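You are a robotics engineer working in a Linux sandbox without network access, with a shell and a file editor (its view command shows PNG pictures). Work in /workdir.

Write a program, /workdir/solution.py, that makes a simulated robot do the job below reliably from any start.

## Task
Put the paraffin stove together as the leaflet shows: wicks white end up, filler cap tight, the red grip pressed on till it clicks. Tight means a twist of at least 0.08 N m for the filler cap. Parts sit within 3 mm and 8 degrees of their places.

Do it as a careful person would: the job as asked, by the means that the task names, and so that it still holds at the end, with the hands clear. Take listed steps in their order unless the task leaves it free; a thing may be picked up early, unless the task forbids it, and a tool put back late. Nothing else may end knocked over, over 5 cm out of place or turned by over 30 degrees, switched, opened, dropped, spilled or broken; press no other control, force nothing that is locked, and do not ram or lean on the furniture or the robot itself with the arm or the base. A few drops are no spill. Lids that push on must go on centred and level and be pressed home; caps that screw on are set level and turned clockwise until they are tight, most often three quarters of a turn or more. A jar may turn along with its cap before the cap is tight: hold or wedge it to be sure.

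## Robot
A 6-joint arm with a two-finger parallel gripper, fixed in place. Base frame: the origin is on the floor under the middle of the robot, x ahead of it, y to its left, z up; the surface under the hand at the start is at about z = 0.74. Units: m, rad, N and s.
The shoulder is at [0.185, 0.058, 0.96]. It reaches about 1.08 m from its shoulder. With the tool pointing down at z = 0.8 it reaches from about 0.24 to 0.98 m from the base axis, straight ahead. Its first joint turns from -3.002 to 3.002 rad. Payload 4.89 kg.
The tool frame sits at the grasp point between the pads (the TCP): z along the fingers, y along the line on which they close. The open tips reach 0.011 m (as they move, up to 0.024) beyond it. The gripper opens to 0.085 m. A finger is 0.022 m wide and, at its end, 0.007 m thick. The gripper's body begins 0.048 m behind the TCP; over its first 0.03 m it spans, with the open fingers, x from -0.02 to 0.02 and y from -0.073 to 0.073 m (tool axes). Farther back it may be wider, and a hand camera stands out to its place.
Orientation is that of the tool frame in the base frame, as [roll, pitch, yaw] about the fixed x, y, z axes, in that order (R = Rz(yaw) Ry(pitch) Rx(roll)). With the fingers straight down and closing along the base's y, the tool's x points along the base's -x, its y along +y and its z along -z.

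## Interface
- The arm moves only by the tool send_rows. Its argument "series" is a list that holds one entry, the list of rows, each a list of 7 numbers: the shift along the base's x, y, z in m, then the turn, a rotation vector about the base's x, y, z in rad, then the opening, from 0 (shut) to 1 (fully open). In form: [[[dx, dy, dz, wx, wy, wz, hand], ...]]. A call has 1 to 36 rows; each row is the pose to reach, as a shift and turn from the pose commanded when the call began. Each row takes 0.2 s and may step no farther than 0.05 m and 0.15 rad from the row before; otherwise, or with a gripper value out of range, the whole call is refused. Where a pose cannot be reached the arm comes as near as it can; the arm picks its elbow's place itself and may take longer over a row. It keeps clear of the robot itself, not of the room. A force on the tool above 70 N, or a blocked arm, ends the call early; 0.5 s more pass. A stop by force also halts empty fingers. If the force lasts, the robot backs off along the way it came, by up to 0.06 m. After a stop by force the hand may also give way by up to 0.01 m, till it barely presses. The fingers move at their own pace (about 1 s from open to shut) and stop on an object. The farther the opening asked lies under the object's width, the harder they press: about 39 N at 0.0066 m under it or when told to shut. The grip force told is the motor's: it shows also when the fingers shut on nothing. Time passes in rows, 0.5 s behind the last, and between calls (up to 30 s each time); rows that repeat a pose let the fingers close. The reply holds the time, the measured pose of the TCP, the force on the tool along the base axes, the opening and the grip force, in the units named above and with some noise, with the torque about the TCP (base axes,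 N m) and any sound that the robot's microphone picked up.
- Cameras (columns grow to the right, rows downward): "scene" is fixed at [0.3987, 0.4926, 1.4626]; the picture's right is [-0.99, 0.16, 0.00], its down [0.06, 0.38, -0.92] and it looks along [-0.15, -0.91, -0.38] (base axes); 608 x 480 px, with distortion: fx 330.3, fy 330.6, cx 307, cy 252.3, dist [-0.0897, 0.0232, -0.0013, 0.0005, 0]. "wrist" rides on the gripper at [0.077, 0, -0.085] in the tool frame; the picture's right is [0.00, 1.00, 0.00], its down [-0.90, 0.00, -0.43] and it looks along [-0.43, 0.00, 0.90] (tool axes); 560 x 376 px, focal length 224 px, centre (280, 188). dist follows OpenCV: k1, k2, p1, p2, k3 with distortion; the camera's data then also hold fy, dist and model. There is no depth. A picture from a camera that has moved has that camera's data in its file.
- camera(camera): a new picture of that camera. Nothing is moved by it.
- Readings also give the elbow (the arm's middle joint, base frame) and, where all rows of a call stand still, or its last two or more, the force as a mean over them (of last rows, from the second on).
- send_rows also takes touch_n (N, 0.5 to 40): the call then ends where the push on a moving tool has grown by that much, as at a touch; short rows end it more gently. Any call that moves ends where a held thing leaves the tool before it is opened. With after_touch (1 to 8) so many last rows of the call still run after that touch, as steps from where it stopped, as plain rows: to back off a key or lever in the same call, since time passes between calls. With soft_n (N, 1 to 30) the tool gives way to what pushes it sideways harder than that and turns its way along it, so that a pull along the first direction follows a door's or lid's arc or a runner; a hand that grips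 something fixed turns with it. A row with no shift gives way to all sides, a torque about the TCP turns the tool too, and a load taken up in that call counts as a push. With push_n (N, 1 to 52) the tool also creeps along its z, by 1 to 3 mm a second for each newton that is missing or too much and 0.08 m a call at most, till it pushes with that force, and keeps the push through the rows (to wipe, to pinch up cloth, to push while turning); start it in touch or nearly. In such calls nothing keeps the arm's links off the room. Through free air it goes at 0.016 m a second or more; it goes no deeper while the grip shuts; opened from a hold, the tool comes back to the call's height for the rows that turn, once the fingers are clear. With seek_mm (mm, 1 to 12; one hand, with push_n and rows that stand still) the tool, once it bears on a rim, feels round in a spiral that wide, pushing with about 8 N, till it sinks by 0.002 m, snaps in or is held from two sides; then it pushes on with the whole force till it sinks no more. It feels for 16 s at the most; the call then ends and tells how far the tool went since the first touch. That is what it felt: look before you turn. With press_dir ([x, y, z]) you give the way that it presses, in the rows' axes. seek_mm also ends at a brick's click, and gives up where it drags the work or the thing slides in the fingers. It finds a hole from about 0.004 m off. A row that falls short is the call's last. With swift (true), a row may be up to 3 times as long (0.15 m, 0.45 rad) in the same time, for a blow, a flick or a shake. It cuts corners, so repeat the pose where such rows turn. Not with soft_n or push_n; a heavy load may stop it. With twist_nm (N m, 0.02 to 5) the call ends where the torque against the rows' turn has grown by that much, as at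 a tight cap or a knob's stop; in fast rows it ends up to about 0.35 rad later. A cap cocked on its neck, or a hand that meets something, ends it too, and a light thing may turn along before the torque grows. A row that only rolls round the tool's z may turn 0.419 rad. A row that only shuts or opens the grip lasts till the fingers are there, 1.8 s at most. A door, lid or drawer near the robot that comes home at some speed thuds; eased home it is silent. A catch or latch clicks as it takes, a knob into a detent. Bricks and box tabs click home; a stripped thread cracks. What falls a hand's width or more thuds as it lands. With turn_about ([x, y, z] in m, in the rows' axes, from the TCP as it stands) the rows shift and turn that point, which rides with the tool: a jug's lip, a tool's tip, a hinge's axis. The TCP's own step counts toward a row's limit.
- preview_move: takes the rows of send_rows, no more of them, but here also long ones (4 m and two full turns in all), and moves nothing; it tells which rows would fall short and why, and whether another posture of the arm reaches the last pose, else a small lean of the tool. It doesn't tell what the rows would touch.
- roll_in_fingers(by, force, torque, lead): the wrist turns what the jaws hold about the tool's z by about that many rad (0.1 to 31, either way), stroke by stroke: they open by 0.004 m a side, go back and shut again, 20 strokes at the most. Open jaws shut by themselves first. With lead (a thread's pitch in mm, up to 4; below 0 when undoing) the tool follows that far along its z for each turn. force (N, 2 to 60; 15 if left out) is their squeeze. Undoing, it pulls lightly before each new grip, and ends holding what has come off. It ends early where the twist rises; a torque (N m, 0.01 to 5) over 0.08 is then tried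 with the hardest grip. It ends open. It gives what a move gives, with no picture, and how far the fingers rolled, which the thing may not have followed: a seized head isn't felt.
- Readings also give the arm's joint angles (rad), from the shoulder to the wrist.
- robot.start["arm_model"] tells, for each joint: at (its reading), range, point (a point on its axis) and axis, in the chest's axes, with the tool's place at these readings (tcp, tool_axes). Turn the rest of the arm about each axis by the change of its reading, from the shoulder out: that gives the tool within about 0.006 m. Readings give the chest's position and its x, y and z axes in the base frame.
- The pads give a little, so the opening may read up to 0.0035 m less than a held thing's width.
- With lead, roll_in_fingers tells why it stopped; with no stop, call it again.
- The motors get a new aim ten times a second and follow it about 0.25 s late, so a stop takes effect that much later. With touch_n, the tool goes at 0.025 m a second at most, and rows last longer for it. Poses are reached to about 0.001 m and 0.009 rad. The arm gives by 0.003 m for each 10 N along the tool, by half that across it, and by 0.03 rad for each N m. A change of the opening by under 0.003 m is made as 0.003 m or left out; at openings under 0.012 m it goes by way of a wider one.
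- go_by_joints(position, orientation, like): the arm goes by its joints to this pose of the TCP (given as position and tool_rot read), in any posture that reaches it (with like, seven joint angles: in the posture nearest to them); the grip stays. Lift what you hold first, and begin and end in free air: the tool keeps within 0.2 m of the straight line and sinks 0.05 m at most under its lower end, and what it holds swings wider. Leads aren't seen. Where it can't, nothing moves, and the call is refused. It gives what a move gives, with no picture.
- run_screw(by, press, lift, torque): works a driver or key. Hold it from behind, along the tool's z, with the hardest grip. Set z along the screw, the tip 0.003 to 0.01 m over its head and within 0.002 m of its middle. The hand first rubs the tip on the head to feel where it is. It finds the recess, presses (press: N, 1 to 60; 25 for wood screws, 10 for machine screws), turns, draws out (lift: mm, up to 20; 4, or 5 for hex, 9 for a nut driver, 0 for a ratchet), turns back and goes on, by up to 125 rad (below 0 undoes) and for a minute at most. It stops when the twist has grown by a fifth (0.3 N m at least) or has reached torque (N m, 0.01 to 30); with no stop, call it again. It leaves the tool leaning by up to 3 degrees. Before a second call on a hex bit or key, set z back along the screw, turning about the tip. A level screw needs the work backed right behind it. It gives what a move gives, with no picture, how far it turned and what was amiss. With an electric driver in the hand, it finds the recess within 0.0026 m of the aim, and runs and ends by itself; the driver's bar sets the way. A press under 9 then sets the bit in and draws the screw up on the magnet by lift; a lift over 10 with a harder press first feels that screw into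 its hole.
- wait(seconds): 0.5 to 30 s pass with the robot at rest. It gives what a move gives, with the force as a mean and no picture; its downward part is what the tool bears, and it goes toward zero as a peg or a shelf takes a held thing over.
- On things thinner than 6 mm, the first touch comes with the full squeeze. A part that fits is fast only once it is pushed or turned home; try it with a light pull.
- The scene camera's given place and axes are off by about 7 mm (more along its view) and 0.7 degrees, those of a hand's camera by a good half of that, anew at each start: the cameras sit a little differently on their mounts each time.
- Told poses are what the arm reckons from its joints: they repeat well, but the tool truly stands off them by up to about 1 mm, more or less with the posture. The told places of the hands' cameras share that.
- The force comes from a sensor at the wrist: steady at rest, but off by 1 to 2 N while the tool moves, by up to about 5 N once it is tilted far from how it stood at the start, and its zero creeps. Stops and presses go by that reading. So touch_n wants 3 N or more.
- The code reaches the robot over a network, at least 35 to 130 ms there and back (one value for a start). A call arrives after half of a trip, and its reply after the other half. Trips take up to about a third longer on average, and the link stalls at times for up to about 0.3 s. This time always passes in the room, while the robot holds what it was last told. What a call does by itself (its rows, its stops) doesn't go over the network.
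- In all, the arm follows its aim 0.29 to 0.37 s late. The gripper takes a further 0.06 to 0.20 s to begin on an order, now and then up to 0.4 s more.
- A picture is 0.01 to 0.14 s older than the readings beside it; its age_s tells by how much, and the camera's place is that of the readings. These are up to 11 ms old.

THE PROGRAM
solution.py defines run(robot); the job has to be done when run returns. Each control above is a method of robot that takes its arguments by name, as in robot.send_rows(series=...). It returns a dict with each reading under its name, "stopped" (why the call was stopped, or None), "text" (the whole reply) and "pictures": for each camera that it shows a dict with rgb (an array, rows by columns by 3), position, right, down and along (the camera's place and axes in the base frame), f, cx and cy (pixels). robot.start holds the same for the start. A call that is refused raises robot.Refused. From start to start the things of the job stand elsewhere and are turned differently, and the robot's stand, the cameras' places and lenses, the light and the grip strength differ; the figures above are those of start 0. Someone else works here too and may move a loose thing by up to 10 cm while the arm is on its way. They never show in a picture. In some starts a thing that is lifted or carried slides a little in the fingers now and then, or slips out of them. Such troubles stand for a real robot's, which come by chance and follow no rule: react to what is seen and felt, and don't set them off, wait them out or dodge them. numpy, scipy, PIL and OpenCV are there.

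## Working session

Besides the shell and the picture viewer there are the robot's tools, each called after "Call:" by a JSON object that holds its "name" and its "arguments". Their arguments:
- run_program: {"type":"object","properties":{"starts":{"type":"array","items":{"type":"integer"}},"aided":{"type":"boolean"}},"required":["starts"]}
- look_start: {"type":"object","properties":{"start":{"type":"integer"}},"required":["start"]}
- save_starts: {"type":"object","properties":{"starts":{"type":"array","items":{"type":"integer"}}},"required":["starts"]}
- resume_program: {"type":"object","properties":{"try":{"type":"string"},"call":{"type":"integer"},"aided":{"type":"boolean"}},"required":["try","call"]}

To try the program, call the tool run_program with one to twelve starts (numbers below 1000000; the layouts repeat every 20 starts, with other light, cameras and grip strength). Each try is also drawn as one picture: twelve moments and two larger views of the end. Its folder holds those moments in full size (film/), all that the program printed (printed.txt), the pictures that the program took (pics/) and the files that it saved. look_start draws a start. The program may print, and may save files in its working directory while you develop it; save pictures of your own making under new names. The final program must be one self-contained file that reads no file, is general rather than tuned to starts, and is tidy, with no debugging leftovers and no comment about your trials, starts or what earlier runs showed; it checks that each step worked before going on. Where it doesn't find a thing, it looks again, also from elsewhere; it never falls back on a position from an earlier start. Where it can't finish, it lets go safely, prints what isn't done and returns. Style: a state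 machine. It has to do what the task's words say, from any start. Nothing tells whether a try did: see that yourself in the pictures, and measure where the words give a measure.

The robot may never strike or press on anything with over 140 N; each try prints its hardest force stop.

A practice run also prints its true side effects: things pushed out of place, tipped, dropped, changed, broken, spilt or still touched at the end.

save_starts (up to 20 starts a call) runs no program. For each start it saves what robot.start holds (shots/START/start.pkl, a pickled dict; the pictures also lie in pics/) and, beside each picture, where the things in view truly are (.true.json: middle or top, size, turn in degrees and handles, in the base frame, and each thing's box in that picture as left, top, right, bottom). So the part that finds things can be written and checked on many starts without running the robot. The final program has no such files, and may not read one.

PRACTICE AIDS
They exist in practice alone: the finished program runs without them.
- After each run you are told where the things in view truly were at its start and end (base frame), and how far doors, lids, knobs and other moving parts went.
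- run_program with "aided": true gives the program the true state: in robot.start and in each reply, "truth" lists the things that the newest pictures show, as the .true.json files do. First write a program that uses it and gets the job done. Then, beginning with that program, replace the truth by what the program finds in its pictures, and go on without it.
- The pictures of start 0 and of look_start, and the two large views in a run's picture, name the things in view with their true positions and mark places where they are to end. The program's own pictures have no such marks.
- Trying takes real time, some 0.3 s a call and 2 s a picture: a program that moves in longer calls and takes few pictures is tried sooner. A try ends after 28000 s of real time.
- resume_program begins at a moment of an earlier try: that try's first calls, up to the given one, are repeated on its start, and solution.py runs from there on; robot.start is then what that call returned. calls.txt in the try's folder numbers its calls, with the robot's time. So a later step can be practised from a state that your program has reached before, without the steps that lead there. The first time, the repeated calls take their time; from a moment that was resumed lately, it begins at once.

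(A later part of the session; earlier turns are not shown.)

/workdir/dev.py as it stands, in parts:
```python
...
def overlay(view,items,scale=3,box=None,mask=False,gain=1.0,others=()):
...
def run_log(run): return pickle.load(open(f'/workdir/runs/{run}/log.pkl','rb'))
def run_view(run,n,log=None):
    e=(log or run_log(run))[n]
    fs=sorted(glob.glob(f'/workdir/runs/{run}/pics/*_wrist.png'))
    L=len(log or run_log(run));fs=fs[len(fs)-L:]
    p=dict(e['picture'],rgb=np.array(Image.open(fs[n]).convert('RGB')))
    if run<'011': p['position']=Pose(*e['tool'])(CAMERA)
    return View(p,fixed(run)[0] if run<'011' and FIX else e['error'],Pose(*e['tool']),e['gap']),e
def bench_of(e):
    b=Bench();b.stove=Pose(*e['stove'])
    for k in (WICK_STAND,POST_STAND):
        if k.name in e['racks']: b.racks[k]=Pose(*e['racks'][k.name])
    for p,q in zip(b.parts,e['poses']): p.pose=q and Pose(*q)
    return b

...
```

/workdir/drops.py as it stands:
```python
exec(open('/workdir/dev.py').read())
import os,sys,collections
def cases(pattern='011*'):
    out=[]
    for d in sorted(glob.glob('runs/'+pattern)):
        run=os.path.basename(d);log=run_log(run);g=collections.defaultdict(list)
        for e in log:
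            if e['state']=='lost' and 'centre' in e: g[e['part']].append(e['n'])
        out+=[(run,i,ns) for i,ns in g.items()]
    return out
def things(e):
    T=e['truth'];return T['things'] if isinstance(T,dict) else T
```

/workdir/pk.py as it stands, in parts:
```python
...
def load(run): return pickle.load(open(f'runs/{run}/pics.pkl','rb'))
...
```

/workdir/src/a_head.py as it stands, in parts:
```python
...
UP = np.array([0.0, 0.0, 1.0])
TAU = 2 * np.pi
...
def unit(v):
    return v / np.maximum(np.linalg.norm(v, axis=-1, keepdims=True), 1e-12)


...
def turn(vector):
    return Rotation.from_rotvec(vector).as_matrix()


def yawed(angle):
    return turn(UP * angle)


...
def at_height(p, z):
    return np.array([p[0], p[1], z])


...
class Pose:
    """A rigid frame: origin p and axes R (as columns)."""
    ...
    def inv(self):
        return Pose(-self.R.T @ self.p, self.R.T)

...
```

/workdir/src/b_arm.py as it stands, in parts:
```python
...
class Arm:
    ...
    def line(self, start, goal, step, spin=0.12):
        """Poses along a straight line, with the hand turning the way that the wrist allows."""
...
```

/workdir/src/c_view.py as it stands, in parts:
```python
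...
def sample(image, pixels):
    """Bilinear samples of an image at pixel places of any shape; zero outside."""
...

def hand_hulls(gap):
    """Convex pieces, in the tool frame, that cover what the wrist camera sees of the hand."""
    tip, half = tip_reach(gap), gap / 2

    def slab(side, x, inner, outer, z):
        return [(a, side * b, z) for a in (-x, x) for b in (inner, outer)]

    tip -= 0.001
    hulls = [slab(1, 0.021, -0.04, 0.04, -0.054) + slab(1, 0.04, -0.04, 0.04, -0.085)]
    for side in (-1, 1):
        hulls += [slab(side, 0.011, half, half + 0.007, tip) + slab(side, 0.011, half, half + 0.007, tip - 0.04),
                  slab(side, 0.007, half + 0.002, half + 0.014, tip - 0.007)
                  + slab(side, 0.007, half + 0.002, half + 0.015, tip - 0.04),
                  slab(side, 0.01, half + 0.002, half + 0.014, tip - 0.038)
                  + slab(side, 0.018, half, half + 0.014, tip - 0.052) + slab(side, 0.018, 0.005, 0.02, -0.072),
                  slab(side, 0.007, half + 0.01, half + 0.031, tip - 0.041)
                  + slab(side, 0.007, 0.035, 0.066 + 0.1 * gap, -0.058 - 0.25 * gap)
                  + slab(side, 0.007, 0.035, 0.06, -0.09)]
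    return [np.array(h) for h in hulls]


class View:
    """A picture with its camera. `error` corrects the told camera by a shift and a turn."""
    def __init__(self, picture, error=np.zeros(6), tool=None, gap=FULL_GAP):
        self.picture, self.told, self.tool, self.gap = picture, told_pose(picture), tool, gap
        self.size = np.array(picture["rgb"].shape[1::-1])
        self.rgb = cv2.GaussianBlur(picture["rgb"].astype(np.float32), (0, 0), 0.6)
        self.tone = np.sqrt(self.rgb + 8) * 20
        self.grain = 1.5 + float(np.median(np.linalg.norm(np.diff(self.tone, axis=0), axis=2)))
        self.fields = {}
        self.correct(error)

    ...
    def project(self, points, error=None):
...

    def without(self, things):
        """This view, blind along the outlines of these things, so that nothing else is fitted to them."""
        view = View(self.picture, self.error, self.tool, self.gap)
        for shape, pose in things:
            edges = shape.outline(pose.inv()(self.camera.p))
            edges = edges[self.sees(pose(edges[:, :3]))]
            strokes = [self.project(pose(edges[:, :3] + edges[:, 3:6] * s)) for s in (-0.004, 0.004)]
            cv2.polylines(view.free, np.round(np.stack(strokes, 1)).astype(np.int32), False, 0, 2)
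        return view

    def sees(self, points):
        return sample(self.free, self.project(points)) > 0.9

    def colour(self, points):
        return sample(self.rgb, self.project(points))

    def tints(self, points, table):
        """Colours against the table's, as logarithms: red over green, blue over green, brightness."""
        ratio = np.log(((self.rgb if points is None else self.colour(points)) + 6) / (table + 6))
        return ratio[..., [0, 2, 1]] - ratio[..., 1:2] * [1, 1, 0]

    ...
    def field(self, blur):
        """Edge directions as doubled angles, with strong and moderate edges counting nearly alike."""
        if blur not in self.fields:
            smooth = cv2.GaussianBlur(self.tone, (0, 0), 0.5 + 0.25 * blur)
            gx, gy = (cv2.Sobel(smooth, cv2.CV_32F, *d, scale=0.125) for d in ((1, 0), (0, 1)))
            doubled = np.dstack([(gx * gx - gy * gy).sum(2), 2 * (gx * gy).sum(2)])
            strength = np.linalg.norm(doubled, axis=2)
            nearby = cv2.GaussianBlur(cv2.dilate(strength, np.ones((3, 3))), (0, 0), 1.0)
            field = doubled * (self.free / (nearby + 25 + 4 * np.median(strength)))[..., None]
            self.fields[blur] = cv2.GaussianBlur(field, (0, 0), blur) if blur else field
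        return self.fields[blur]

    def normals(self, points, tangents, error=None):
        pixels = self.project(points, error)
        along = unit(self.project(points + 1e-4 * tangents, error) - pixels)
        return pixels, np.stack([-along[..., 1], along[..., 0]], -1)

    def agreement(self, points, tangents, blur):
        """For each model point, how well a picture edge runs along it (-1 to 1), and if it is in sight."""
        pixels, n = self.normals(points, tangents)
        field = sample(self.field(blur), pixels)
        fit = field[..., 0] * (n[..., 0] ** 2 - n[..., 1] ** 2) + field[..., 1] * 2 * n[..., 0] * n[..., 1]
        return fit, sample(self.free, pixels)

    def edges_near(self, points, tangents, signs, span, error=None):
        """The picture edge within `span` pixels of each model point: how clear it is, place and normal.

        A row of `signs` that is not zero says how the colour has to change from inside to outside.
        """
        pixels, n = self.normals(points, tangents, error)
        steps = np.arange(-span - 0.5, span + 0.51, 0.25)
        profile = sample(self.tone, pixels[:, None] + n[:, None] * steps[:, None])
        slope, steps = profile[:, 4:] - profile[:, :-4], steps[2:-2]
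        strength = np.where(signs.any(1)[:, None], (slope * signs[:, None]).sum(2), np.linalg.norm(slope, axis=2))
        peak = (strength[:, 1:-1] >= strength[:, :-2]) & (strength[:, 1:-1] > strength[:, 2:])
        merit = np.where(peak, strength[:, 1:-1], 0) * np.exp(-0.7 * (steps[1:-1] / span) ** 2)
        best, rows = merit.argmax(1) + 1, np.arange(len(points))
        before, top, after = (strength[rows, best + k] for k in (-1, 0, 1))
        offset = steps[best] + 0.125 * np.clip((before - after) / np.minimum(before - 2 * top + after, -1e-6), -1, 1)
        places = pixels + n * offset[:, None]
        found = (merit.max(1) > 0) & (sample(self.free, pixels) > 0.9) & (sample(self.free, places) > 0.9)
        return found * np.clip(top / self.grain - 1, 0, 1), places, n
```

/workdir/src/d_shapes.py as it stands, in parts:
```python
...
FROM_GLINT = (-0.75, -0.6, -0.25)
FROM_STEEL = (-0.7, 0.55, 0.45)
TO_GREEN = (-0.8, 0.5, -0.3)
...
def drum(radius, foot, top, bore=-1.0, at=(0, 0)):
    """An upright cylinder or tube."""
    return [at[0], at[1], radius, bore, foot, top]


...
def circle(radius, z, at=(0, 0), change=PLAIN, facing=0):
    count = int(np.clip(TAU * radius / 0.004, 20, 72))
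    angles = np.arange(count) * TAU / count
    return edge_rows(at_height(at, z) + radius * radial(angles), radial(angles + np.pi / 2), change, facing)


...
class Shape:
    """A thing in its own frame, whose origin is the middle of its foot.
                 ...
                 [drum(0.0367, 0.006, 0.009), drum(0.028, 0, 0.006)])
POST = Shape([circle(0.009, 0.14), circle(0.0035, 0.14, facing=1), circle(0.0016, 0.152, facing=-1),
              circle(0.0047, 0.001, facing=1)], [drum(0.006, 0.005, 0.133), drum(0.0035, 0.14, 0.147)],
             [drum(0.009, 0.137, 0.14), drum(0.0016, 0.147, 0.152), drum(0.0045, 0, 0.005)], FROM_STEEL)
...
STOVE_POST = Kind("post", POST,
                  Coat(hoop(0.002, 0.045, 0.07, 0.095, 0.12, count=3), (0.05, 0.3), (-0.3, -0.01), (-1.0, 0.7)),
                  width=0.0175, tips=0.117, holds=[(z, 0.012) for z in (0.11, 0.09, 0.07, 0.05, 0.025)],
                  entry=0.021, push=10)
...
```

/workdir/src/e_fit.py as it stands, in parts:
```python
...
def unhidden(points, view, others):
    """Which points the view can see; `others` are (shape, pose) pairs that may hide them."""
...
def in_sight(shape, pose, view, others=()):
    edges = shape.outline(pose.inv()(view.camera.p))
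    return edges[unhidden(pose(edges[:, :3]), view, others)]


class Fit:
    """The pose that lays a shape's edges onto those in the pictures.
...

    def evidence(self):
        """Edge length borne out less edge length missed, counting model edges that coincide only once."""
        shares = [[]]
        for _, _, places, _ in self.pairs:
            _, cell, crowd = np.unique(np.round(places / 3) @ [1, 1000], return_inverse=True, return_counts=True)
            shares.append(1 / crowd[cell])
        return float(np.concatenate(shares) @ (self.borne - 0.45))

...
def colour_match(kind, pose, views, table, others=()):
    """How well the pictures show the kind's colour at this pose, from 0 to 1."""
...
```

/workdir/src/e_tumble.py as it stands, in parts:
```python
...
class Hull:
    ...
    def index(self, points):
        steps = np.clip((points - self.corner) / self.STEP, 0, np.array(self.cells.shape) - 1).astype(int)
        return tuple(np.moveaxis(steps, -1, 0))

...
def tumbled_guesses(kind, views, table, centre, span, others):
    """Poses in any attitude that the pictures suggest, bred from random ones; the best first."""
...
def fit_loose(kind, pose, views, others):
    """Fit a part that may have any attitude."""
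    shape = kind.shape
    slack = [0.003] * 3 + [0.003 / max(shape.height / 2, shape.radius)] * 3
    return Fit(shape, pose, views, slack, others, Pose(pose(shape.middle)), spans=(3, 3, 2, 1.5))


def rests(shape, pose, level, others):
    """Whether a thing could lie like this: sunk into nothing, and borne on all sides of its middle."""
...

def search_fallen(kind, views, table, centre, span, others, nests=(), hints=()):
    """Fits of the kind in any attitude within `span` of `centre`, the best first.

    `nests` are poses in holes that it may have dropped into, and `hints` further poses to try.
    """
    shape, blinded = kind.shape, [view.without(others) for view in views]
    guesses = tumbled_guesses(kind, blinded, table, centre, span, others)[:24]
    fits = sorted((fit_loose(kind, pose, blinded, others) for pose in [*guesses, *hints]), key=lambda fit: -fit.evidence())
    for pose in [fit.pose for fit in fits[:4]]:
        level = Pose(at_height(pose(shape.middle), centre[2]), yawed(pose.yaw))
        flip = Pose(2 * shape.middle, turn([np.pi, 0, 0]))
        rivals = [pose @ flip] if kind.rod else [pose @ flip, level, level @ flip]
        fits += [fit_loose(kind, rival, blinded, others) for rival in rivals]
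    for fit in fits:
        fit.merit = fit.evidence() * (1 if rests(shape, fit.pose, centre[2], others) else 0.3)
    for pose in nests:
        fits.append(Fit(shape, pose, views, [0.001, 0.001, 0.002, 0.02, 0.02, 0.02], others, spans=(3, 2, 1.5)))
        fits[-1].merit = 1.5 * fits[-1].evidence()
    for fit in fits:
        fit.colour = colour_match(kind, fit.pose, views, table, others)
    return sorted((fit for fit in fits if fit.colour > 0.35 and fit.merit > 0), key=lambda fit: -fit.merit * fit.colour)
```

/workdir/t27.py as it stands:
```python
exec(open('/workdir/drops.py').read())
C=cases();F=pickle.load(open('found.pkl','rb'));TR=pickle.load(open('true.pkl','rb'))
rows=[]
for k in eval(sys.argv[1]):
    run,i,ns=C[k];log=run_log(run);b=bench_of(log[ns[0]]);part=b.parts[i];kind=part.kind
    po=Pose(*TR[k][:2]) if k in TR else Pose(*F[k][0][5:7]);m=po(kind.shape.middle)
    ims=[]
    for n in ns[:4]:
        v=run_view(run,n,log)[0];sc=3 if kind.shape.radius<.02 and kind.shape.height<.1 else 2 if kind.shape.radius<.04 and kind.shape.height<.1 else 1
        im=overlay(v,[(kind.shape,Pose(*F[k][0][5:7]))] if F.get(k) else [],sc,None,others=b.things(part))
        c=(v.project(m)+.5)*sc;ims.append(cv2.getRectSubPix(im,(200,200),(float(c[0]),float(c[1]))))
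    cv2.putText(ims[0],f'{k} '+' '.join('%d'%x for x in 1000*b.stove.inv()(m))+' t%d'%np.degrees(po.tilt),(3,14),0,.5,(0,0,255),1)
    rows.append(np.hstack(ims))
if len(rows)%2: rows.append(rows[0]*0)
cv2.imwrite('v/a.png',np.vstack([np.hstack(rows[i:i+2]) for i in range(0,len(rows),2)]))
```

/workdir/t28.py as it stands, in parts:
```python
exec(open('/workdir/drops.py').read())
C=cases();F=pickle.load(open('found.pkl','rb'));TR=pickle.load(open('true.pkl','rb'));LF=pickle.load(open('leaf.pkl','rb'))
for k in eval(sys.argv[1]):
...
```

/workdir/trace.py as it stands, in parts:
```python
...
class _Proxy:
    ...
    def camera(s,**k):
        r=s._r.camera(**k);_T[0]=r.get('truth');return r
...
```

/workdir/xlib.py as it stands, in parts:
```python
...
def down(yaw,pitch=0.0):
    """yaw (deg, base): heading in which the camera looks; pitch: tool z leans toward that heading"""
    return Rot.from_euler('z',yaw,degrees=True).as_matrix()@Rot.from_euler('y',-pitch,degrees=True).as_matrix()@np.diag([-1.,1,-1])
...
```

View /workdir/v/a.png

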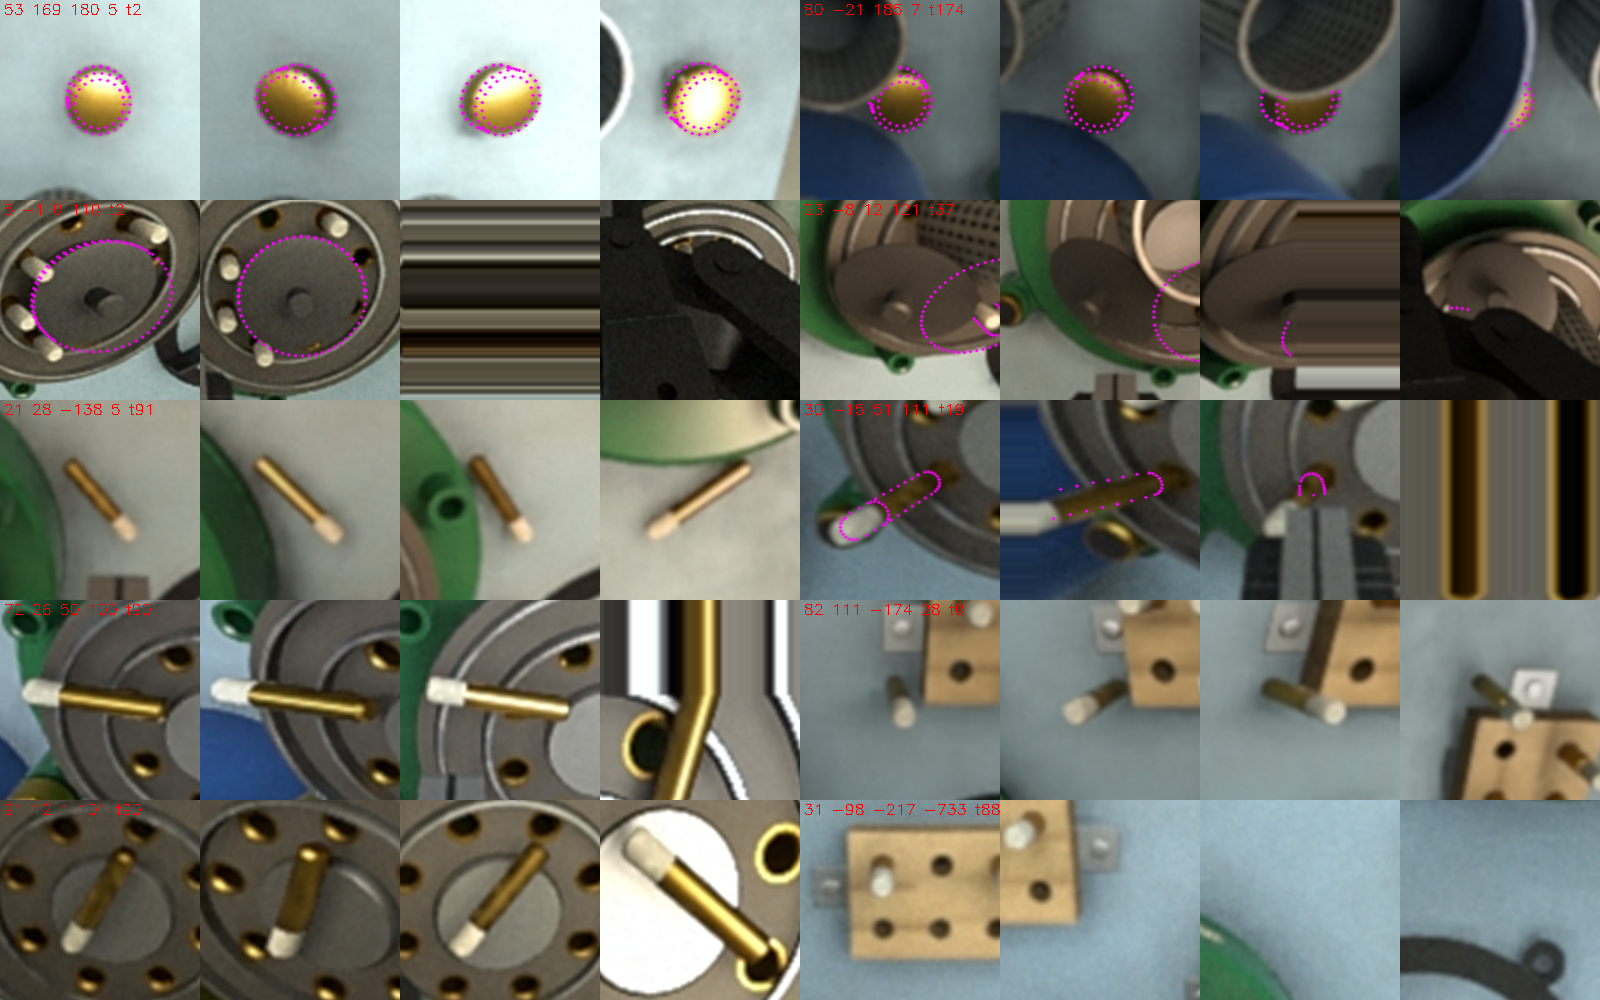

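```bash
cd /workdir; time timeout 575 python3 t25.py "[1]" "[21,30,72,82,91,29,83,5,23,57,102,31]"; python3 t27.py "[99,28,71,10]"
```

```text
21 wick s0.89 c0.88 e64 t93 ; 30 wick s0.58 c0.69 e2 t98 | d 283 t0 XX (other s0.58 e2) ; 72 wick s0.66 c0.78 e15 t100 | d 7 t91 XX ; 82 wick s0.77 c0.64 e36 t1 ; 91 wick s0.86 c0.98 e57 t87 ; 29 wick s0.68 c1.00 e16 t86 ; 83 wick s0.77 c0.96 e16 t92 ; 57 wick s0.71 c0.63 e23 t103 | d 5 t90 XX ; 102 wick s0.66 c0.80 e21 t91 | d 6 t90 XX ; 31 wick s0.46 c0.47 e2 t83 | d 16 t90 XX ; 5 flame s s0.74 c1.00 e13 t167 | d 5 t0 XX ; 23 flame s s0.72 c0.94 e16 t121 | d 120 t37 XX (other s0.60 e8) ; 
real	0m41.687s
user	1m19.390s
sys	0m2.420s
```

View /workdir/v/a.png

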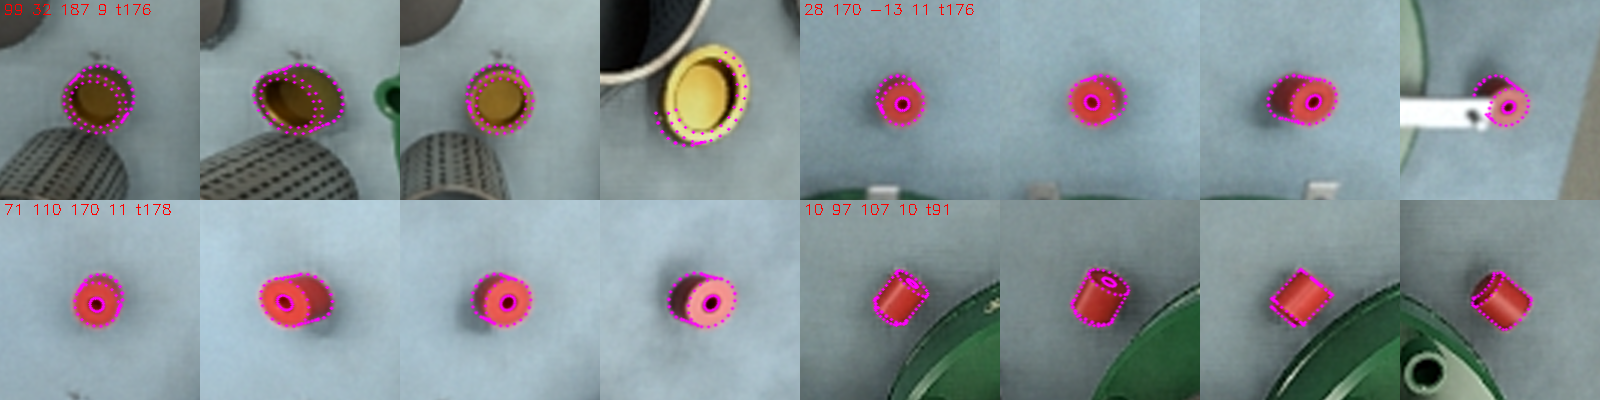

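```bash
cd /workdir; python3 - <<'E'
s=open('src/c_view.py').read()
a=s.index('    def without');b=s.index('    def sees')
s=s[:a]+'''    def without(self, things):
        """This view, blind to edges along the outlines of these things, so that nothing else is fitted to them."""
        view = View(self.picture, self.error, self.tool, self.gap)
        view.known = np.zeros((*self.free.shape, 2), np.float32)
        for shape, pose in things:
            edges = in_sight(shape, pose, self, [thing for thing in things if thing[1] is not pose])
            ends = [self.project(pose(edges[:, :3] + edges[:, 3:6] * s)) for s in (-0.003, 0.003)]
            for a, b in zip(*ends):
                way = doubled(unit(b - a)[::-1] * [-1, 1])
                cv2.line(view.known, np.round(a).astype(int), np.round(b).astype(int), way.tolist(), 2)
        return view

    def novel(self, pixels, normals):
        """Whether edges at these places would be other than the known ones."""
        return self.known is None or (sample(self.known, pixels) * doubled(normals)).sum(-1) < 0.6

'''+s[b:]
s=s.replace("        self.fields = {}\n","        self.fields, self.known = {}, None\n")
s=s.replace('''def hand_hulls''','''def doubled(directions):
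    """Directions with their angles doubled, which makes opposite ones alike."""
    x, y = directions[..., 0], directions[..., 1]
    return np.stack([x * x - y * y, 2 * x * y], -1)


def hand_hulls''')
s=s.replace('''            doubled = np.dstack([(gx * gx - gy * gy).sum(2), 2 * (gx * gy).sum(2)])
            strength = np.linalg.norm(doubled, axis=2)
''','''            field = doubled(np.stack([gx, gy], -1)).sum(2)
            strength = np.linalg.norm(field, axis=2)
''').replace('''            field = doubled * (self.free / (nearby + 25 + 4 * np.median(strength)))[..., None]
''','''            field *= (self.free / (nearby + 25 + 4 * np.median(strength)))[..., None]
            if self.known is not None:
                field -= self.known * np.maximum((field * self.known).sum(2, keepdims=True), 0)
''').replace('''        field = sample(self.field(blur), pixels)
        fit = field[..., 0] * (n[..., 0] ** 2 - n[..., 1] ** 2) + field[..., 1] * 2 * n[..., 0] * n[..., 1]
        return fit, sample(self.free, pixels)
''','''        return (sample(self.field(blur), pixels) * doubled(n)).sum(-1), sample(self.free, pixels)
''').replace('''        found = (merit.max(1) > 0) & (sample(self.free, pixels) > 0.9) & (sample(self.free, places) > 0.9)
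''','''        found = (merit.max(1) > 0) & (sample(self.free, places) > 0.9) & self.novel(places, n)
''')
open('src/c_view.py','w').write(s)
s=open('src/e_fit.py').read()
s=s.replace('''    return edges[unhidden(pose(edges[:, :3]), view, others)]
''','''    points = pose(edges[:, :3])
    return edges[unhidden(points, view, others) & view.novel(*view.normals(points, edges[:, 3:6] @ pose.R.T))]
''')
open('src/e_fit.py','w').write(s)
E
time timeout 575 python3 t25.py "[1]" "[21,30,72,82,91,29,83,5,23,57,102,31]";echo; timeout 500 python3 t25.py "[14,15,16]"
```

```text
21 wick s0.78 c0.92 e41 t83 | d 4 t90 XX ; 30 wick s0.70 c0.99 e20 t18 ; 72 wick s0.67 c0.84 e29 t90 | d 7 t91 XX ; 82 wick s0.81 c0.61 e45 t1 ; 91 wick s0.82 c0.96 e65 t87 ; 29 wick s0.74 c1.00 e36 t86 ; 83 wick s0.78 c1.00 e41 t88 ; 57 wick s0.81 c0.52 e47 t79 | d 2 t90 XX ; 102 wick s0.65 c0.80 e26 t101 | d 7 t90 XX ; 31 wick  ; 5 flame s s0.71 c1.00 e18 t153 | d 5 t0 XX ; 23 flame s s0.79 c1.00 e34 t38 ; 
32 post  ; 33 post s0.45 c0.62 e2 t89 | d 93 t89 XX ; 34 post s0.62 c0.86 e37 t0 ; 49 post s0.52 c1.00 e6 t83 | d 206 t89 XX (other s0.62 e5) ; 50 post s0.53 c0.98 e16 t66 | d 17 t65 XX ; 51 post s0.60 c0.99 e26 t91 | d 16 t89 XX ; 67 post s0.54 c0.97 e18 t86 | d 11 t88 XX ; 68 post s0.48 c1.00 e3 t87 | d 191 t88 XX ; 103 post s0.57 c0.99 e18 t90 | d 26 t89 XX (other s0.48 e17) ; 104 post s0.68 c1.00 e30 t87 (other s0.53 e21) ; 
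real	0m48.302s
user	1m32.093s
sys	0m1.970s
```

```bash
cd /workdir; cat > t29.py <<'E'
exec(open('/workdir/drops.py').read())
C=cases();F=pickle.load(open('found.pkl','rb'))
rows=[]
for k in eval(sys.argv[1]):
    run,i,ns=C[k];log=run_log(run);b=bench_of(log[ns[0]]);part=b.parts[i];kind=part.kind
    T={tuple(t['centre']):t for n in ns for t in things(log[n]) if 'post' in t['name'] and t.get('tilt',0)>20}
    po=Pose(*F[k][0][5:7]) if F.get(k) else None
    m=np.array(min(T,key=lambda c:np.linalg.norm(c-log[ns[0]]['centre']) if po is None else np.linalg.norm(c-po(kind.shape.middle)))) if T else po(kind.shape.middle)
    ims=[]
    for n in ns[:5]:
        v=run_view(run,n,log)[0];sc=2
        im=overlay(v,[(kind.shape,po)] if po else [],sc,None,others=b.things(part))
        c=(v.project(m)+.5)*sc;ims.append(cv2.getRectSubPix(im,(260,220),(float(c[0]),float(c[1]))))
    cv2.putText(ims[0],f'{k} '+' '.join('%d'%x for x in 1000*b.stove.inv()(m)),(3,14),0,.5,(0,0,255),1)
    rows.append(np.hstack(ims))
cv2.imwrite('v/a.png',np.vstack(rows))
E
python3 t29.py "[33,49,51,67,103]"
```

```text
(no output)
```

View /workdir/v/a.png

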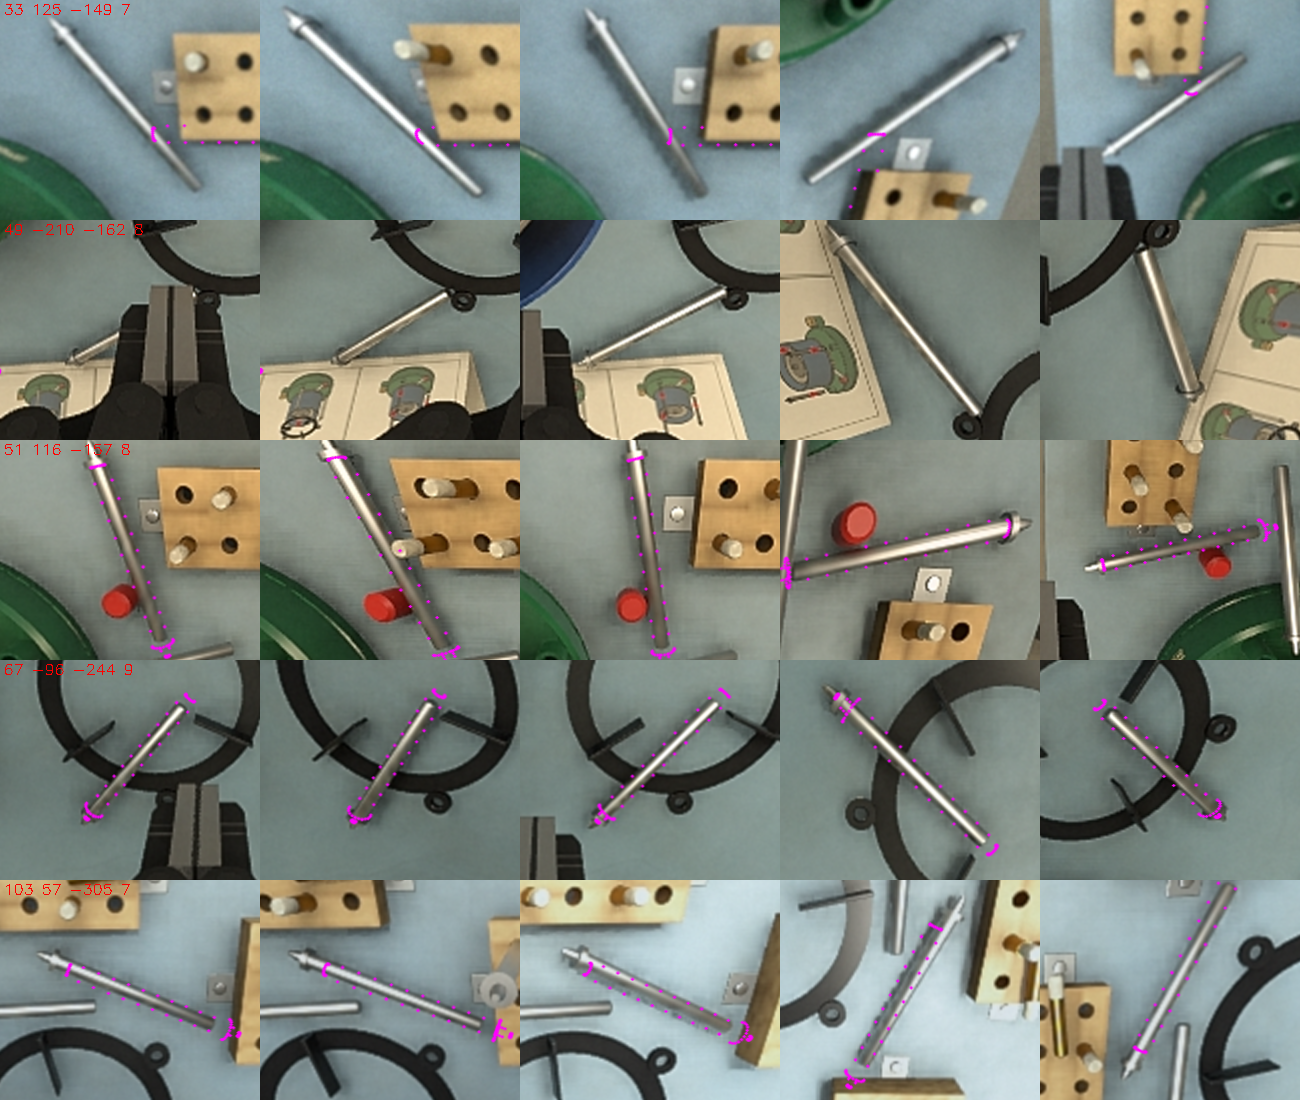

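```bash
cd /workdir; cat > t30.py <<'E'
exec(open('/workdir/drops.py').read())
C=cases();TR=pickle.load(open('true.pkl','rb'));LF=pickle.load(open('leaf.pkl','rb'))
rows=[];seen=set()
for k in [32,33,49,50,51,67,68,103,104]:
    run,i,ns=C[k];log=run_log(run);e=log[ns[0]];b=bench_of(e);part=b.parts[i];kind=part.kind;V=[run_view(run,n,log)[0] for n in ns]
    T={tuple(t['centre']):t for n in ns for t in things(log[n]) if 'post' in t['name'] and t.get('tilt',0)>20}
    T={c:t for c,t in T.items() if all(np.linalg.norm(np.array(c)-s)>.004 for s in seen)}
    if not T: print(k,'none');continue
    c,t=list(T.items())[0];seen.add(c);c=np.array(c);print(k,{a:t[a] for a in t if a not in('box','name')})
    others=b.things(part);best=[]
    for az in np.arange(0,TAU,.02):
        R=yawed(az)@turn([0,np.radians(t['tilt']),0]);best.append((R,az))
    R=np.array([x[0] for x in best]);m=np.tile(c,(len(R),1))
    sc=0
    for v in V:
        sp=m[:,None]+np.linspace(-.06,.06,20)[:,None]*R[:,None,:,2]
        f,s=v.agreement(sp,np.broadcast_to(R[:,None,:,2],sp.shape),2);sc=sc+(f*s).mean(1)
    j=sc.argmax();az=best[j][1];out=[]
    for a in (az,az+np.pi):
        Rr=yawed(a)@turn([0,np.radians(t['tilt']),0]);po=Pose(c-Rr@kind.shape.middle,Rr)
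        f=fit_loose(kind,po,V,others);out.append(f)
    print('   ',['s%.2f e%.0f c%.2f d%.1f'%(f.support,f.evidence(),colour_match(kind,f.pose,V,e['table'],others),1000*np.linalg.norm(f.pose(kind.shape.middle)-c)) for f in out])
    f=max(out,key=lambda f:f.evidence());TR[k]=(f.pose.p,f.pose.R)
    print('   ',[np.round(v.tints(f.pose(kind.coat.points),e['table'])[v.sees(f.pose(kind.coat.points))].mean(0),2).tolist() for v in V if v.sees(f.pose(kind.coat.points)).any()])
    ims=[]
    for end in (0.14,0.005):
      for v in sorted(V,key=lambda v:np.linalg.norm(v.camera.p-f.pose([0,0,end]))+(1-v.sees(f.pose([[0,0,end]]))[0]))[:3]:
        im=overlay(v,[(kind.shape,f.pose)],5,None,others=others);q=(v.project(f.pose([0,0,end]))+.5)*5;ims.append(cv2.getRectSubPix(im,(180,140),(float(q[0]),float(q[1]))))
    cv2.putText(ims[0],str(k),(3,14),0,.5,(0,0,255),1);rows.append(np.hstack(ims))
cv2.imwrite('v/a.png',np.vstack(rows));pickle.dump(TR,open('true2.pkl','wb'))
E
python3 t30.py
```

```text
32 {'centre': [0.831, -0.275, 0.748], 'size': [0.018, 0.018, 0.152], 'yaw': 135.0, 'tilt': 88, 'foot_top_z': [0.735, 0.761]}
    ['s0.40 e-25 c1.00 d5.5', 's0.48 e-17 c1.00 d3.6']
    [[0.12, -0.05, 0.06], [0.12, -0.06, 0.08], [0.12, -0.05, 0.17], [0.12, -0.06, -0.28], [0.12, -0.05, 0.1]]
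33 {'centre': [0.643, -0.177, 0.748], 'size': [0.018, 0.018, 0.152], 'yaw': -97.0, 'tilt': 89, 'foot_top_z': [0.736, 0.759]}
    ['s0.45 e-22 c1.00 d0.7', 's0.54 e-1 c1.00 d1.3']
    [[0.13, -0.06, 0.11], [0.13, -0.04, 0.24], [0.12, -0.07, -0.12], [0.11, -0.05, 0.03], [0.12, -0.06, 0.15]]
49 {'centre': [0.854, -0.653, 0.748], 'size': [0.018, 0.018, 0.152], 'yaw': 170.0, 'tilt': 89, 'foot_top_z': [0.733, 0.762]}
    ['s0.65 e22 c0.95 d1.0', 's0.76 e42 c0.96 d0.6']
    [[0.1, -0.06, -0.04], [0.11, -0.08, 0.01], [0.07, -0.01, 0.18], [0.09, -0.03, 0.09], [0.11, -0.07, -0.0]]
50 {'centre': [0.685, -0.483, 0.777], 'size': [0.018, 0.018, 0.152], 'yaw': -26.0, 'tilt': 65, 'foot_top_z': [0.734, 0.821]}
    ['s0.76 e54 c0.97 d1.3', 's0.34 e-27 c0.61 d2.7']
    [[0.09, -0.03, 0.03], [0.08, -0.01, 0.1], [0.09, -0.06, -0.27], [0.1, -0.06, -0.26], [0.08, -0.02, 0.06]]
51 {'centre': [0.619, -0.426, 0.748], 'size': [0.018, 0.018, 0.152], 'yaw': -122.0, 'tilt': 89, 'foot_top_z': [0.734, 0.762]}
    ['s0.80 e50 c0.98 d1.0', 's0.62 e18 c0.99 d1.4']
    [[0.13, -0.07, -0.13], [0.1, -0.06, -0.03], [0.13, -0.08, -0.22], [0.11, -0.03, 0.19], [0.11, -0.07, -0.26]]
67 {'centre': [0.796, -0.408, 0.749], 'size': [0.018, 0.018, 0.152], 'yaw': 8.0, 'tilt': 88, 'foot_top_z': [0.734, 0.764]}
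    ['s0.62 e28 c0.97 d1.4', 's0.81 e49 c0.98 d1.4']
    [[0.12, -0.07, -0.08], [0.12, -0.09, -0.3], [0.11, -0.03, 0.2], [0.11, -0.03, 0.27], [0.12, -0.08, -0.14]]
68 none
103 {'centre': [0.776, -0.236, 0.748], 'size': [0.018, 0.018, 0.152], 'yaw': -32.0, 'tilt': 89, 'foot_top_z': [0.736, 0.759]}
    ['s0.79 e57 c1.00 d1.1', 's0.64 e33 c1.00 d2.6']
    [[0.1, -0.03, 0.14], [0.1, -0.04, 0.13], [0.09, -0.03, 0.22], [0.09, -0.04, 0.12], [0.09, -0.03, 0.1]]
104 {'centre': [0.925, -0.213, 0.749], 'size': [0.018, 0.018, 0.152], 'yaw': 172.0, 'tilt': 90, 'foot_top_z': [0.736, 0.762]}
    ['s0.57 e19 c1.00 d1.8', 's0.80 e48 c1.00 d1.8']
    [[0.11, -0.06, -0.01], [0.09, -0.03, 0.15], [0.09, -0.03, 0.17], [0.1, -0.04, 0.15]]
```

View /workdir/v/a.png

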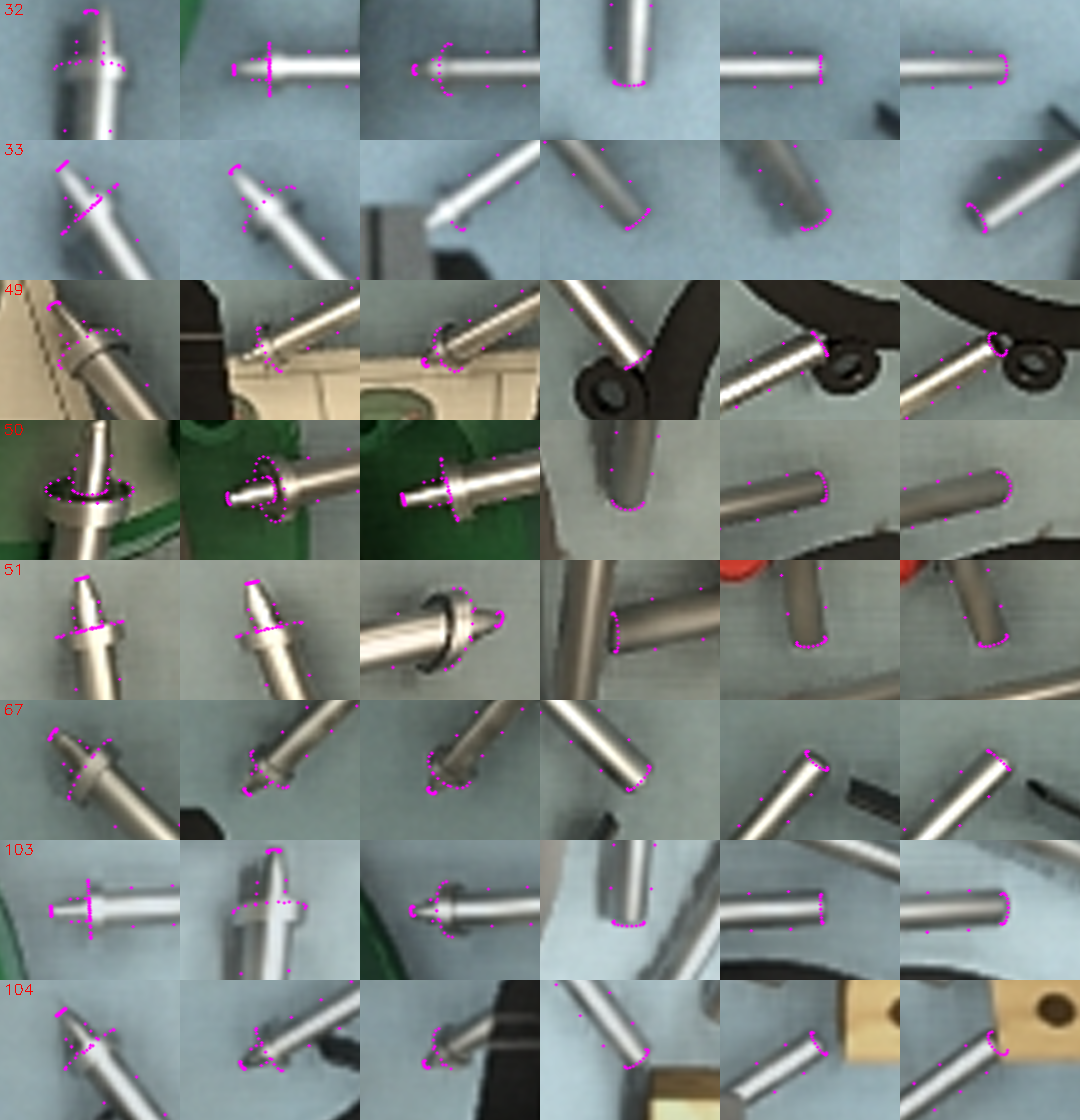

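```bash
cd /workdir; python3 - <<'E'
s=open('src/d_shapes.py').read()
a=s.index('POST = Shape');b=s.index('EYES =')
s=s[:a]+'''POST = Shape([circle(0.009, 0.14), circle(0.009, 0.1352), circle(0.0035, 0.14, facing=1),
              circle(0.0016, 0.152, facing=-1), circle(0.0049, 0.0005, facing=1)],
             [drum(0.006, 0.005, 0.133), drum(0.009, 0.1352, 0.14), drum(0.0035, 0.14, 0.147)],
             [drum(0.0016, 0.147, 0.152), drum(0.0045, 0, 0.005)], FROM_STEEL)
'''+s[b:]
open('src/d_shapes.py','w').write(s)
E
cat > t31.py <<'E'
exec(open('/workdir/drops.py').read())
C=cases();TR=pickle.load(open('true2.pkl','rb'));kind=STOVE_POST
flip=Pose(2*kind.shape.middle,turn([np.pi,0,0]))
for g in (0,1,2,3):
  POST.flank=np.array([-0.7,0.55,0.45])*g;print('gain',g)
  for k in [32,33,49,50,51,67,103,104]:
    run,i,ns=C[k];log=run_log(run);e=log[ns[0]];b=bench_of(e);part=b.parts[i];V=[run_view(run,n,log)[0] for n in ns];others=b.things(part)
    po=Pose(*TR[k][:2]);f=fit_loose(kind,po,V,others)
    alt=max((fit_loose(kind,po@fl@Pose(UP*s),V,others) for fl in (flip,) for s in np.arange(-.02,.021,.005)),key=Fit.evidence)
    sl=max((fit_loose(kind,po@Pose(UP*s),V,others) for s in (-.015,-.01,.01,.015)),key=Fit.evidence)
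    off=fit_loose(kind,Pose(po.p+np.cross(po.axis,UP)*.03,po.R),V,others)
    print('  %d s%.2f e%.0f flip %.0f slid %.0f off %.2f'%(k,f.support,f.evidence(),alt.evidence(),sl.evidence(),off.support),end=' |')
  print()
E
python3 t31.py
```

```text
gain 0
  32 s0.64 e36 flip 28 slid 16 off 0.18 |  33 s0.66 e28 flip 29 slid 7 off 0.09 |  49 s0.84 e62 flip 49 slid 56 off 0.24 |  50 s0.87 e99 flip 54 slid 69 off 0.34 |  51 s0.87 e85 flip 54 slid 35 off 0.13 |  67 s0.85 e71 flip 48 slid 40 off 0.08 |  103 s0.78 e70 flip 44 slid 34 off 0.27 |  104 s0.79 e51 flip 44 slid 37 off 0.19 |
gain 1
  32 s0.51 e-15 flip -21 slid -21 off 0.14 |  33 s0.62 e10 flip -20 slid -30 off 0.04 |  49 s0.78 e49 flip 29 slid 32 off 0.17 |  50 s0.80 e71 flip 27 slid 35 off 0.27 |  51 s0.82 e65 flip 31 slid 12 off 0.09 |  67 s0.83 e62 flip 22 slid 27 off 0.03 |  103 s0.76 e65 flip 34 slid 24 off 0.25 |  104 s0.78 e55 flip 30 slid 21 off 0.17 |
gain 2
  32 s0.60 e19 flip 8 slid 6 off 0.15 |  33 s0.73 e51 flip 8 slid 4 off 0.04 |  49 s0.82 e60 flip 42 slid 44 off 0.17 |  50 s0.82 e76 flip 33 slid 44 off 0.27 |  51 s0.86 e79 flip 40 slid 22 off 0.10 |  67 s0.87 e75 flip 34 slid 39 off 0.04 |  103 s0.79 e75 flip 38 slid 29 off 0.22 |  104 s0.80 e57 flip 35 slid 31 off 0.17 |
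gain 3
  32 s0.60 e18 flip 10 slid 8 off 0.14 |  33 s0.75 e64 flip 16 slid 12 off 0.04 |  49 s0.83 e62 flip 46 slid 45 off 0.17 |  50 s0.81 e75 flip 36 slid 43 off 0.27 |  51 s0.84 e80 flip 40 slid 29 off 0.10 |  67 s0.87 e76 flip 41 slid 42 off 0.04 |  103 s0.79 e75 flip 40 slid 33 off 0.22 |  104 s0.80 e57 flip 41 slid 33 off 0.18 |
```

```bash
cd /workdir; python3 - <<'E'
s=open('src/d_shapes.py').read()
s=s.replace("FROM_STEEL = (-0.7, 0.55, 0.45)","FROM_STEEL = (-1.7, 1.35, 1.1)")
open('src/d_shapes.py','w').write(s)
s=open('src/e_tumble.py').read()
a=s.index('def search_fallen')
s=s[:a]+'''def rivals(kind, pose, level):
    """Poses that are easily mistaken for this one: slid along a rod or lying level, and each upside down."""
    shape = kind.shape
    if kind.rod:
        poses = [pose @ Pose(UP * slide * shape.height) for slide in np.linspace(-0.18, 0.18, 11)]
    else:
        foot = pose(shape.middle) - shape.middle
        poses = [pose, Pose(foot, yawed(pose.yaw)), Pose(at_height(foot, level), yawed(pose.yaw))]
    return poses + [pose @ Pose(2 * shape.middle, turn([np.pi, 0, 0])) for pose in poses]


def search_fallen(kind, views, table, centre, span, others, nests=(), hints=(), bar=0.45):
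    """Fits of the kind in any attitude within `span` of `centre`, the best first.

    `nests` are poses in holes that it may have dropped into, and `hints` further poses to try.
    """
    shape, level, blinded = kind.shape, centre[2], [view.without(others) for view in views]

    def weighed(fit, weight):
        fit.colour = colour_match(kind, fit.pose, views, table, others)
        fit.merit = fit.evidence(bar) * fit.colour * weight
        return fit

    def ranked(poses):
        fits = [fit_loose(kind, pose, blinded, others) for pose in poses]
        fits = [weighed(fit, 1 if rests(shape, fit.pose, level, others) else 0.4) for fit in fits]
        return sorted((fit for fit in fits if fit.colour > 0.3), key=lambda fit: -fit.support - fit.merit / 50)

    fits = ranked([*tumbled_guesses(kind, blinded, table, centre, span, others)[:24], *hints])
    fits += ranked([rival for fit in apart(fits, 0.3 * shape.height)[:3] for rival in rivals(kind, fit.pose, level)])
    fits += [weighed(Fit(shape, pose, views, [0.001, 0.001, 0.002, 0.02, 0.02, 0.02], others, spans=(3, 2, 1.5)), 2)
             for pose in nests]
    return apart(sorted((fit for fit in fits if fit.colour > 0.3 and fit.merit > 0), key=lambda fit: -fit.merit), 0.03)


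def apart(fits, distance):
    """The fits without those that lie near an earlier one."""
    kept = []
    for fit in fits:
        middle = fit.shape.middle
        if all(np.linalg.norm(fit.pose(middle) - other.pose(middle)) > distance for other in kept):
            kept.append(fit)
    return kept
'''
open('src/e_tumble.py','w').write(s)
s=open('src/e_fit.py').read()
s=s.replace('''    def evidence(self):
        """Edge length borne out less edge length missed, counting model edges that coincide only once."""''','''    def evidence(self, bar):
        """How much more of the edges is borne out than the share `bar`; edges that coincide count once."""''').replace("(self.borne - 0.45)","(self.borne - bar)")
open('src/e_fit.py','w').write(s)
E
sed -i "s/true.pkl/true2.pkl/" t25.py
timeout 570 python3 t25.py "[0,11,14,15,16,17]"
```

```text
9 filler  s0.86 c1.00 e127 t1 | d 999 t-1 XX ; 27 filler  s0.76 c1.00 e80 t1 | d 999 t-1 XX ; 45 filler  s0.87 c1.00 e133 t0 | d 999 t-1 XX ; 53 filler  s0.78 c0.63 e36 t176 | d 1 t0 XX ; 63 filler  s0.77 c1.00 e58 t175 | d 999 t-1 XX ; 70 filler  s0.80 c0.96 e98 t0 | d 999 t-1 XX ; 80 filler  s0.77 c1.00 e36 t175 | d 999 t-1 XX ; 90 filler  s0.75 c1.00 e87 t0 | d 999 t-1 XX ; 99 filler  s0.88 c1.00 e83 t178 ; 5 flame s s0.71 c1.00 e33 t1 ; 15 flame s s0.95 c1.00 e154 t2 ; 23 flame s s0.79 c1.00 e35 t38 ; 41 flame s  ; 59 flame s s0.86 c1.00 e120 t2 ; 76 flame s s0.95 c1.00 e311 t0 ; 86 flame s s0.89 c1.00 e270 t1 ; 95 flame s s0.91 c1.00 e286 t0 ; 32 post s0.62 c1.00 e31 t88 ; 33 post s0.73 c1.00 e59 t89 ; 34 post s0.67 c0.86 e69 t0 ; 49 post s0.59 c1.00 e26 t89 | d 254 t89 XX (other s0.64 e24) ; 50 post s0.63 c1.00 e24 t87 | d 155 t89 XX (other s0.62 e17) ; 51 post s0.53 c1.00 e17 t92 | d 30 t89 XX (other s0.64 e14) ; 67 post s0.74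 c0.88 e28 t89 | d 4 t88 XX (other s0.59 e21) ; 68 post s0.52 c1.00 e9 t85 | d 188 t88 XX ; 103 post s0.71 c1.00 e49 t93 (other s0.55 e25) ; 104 post s0.84 c1.00 e89 t89 ; 8 pot rin s0.96 c0.94 e1146 t0 ; 18 pot rin s0.78 c0.99 e362 t38 ; 26 pot rin s0.92 c0.97 e1083 t0 ; 35 pot rin s0.93 c0.94 e1060 t0 ; 44 pot rin s0.98 c0.98 e607 t0 ; 52 pot rin s0.67 c0.96 e199 t62 ; 62 pot rin s0.94 c0.89 e521 t0 ; 69 pot rin  ; 79 pot rin s0.97 c0.95 e1177 t0 ; 89 pot rin  ; 98 pot rin s0.93 c0.91 e531 t0 ; 105 pot rin s0.62 c0.98 e163 t21 | d 13 t23 XX ; 
```

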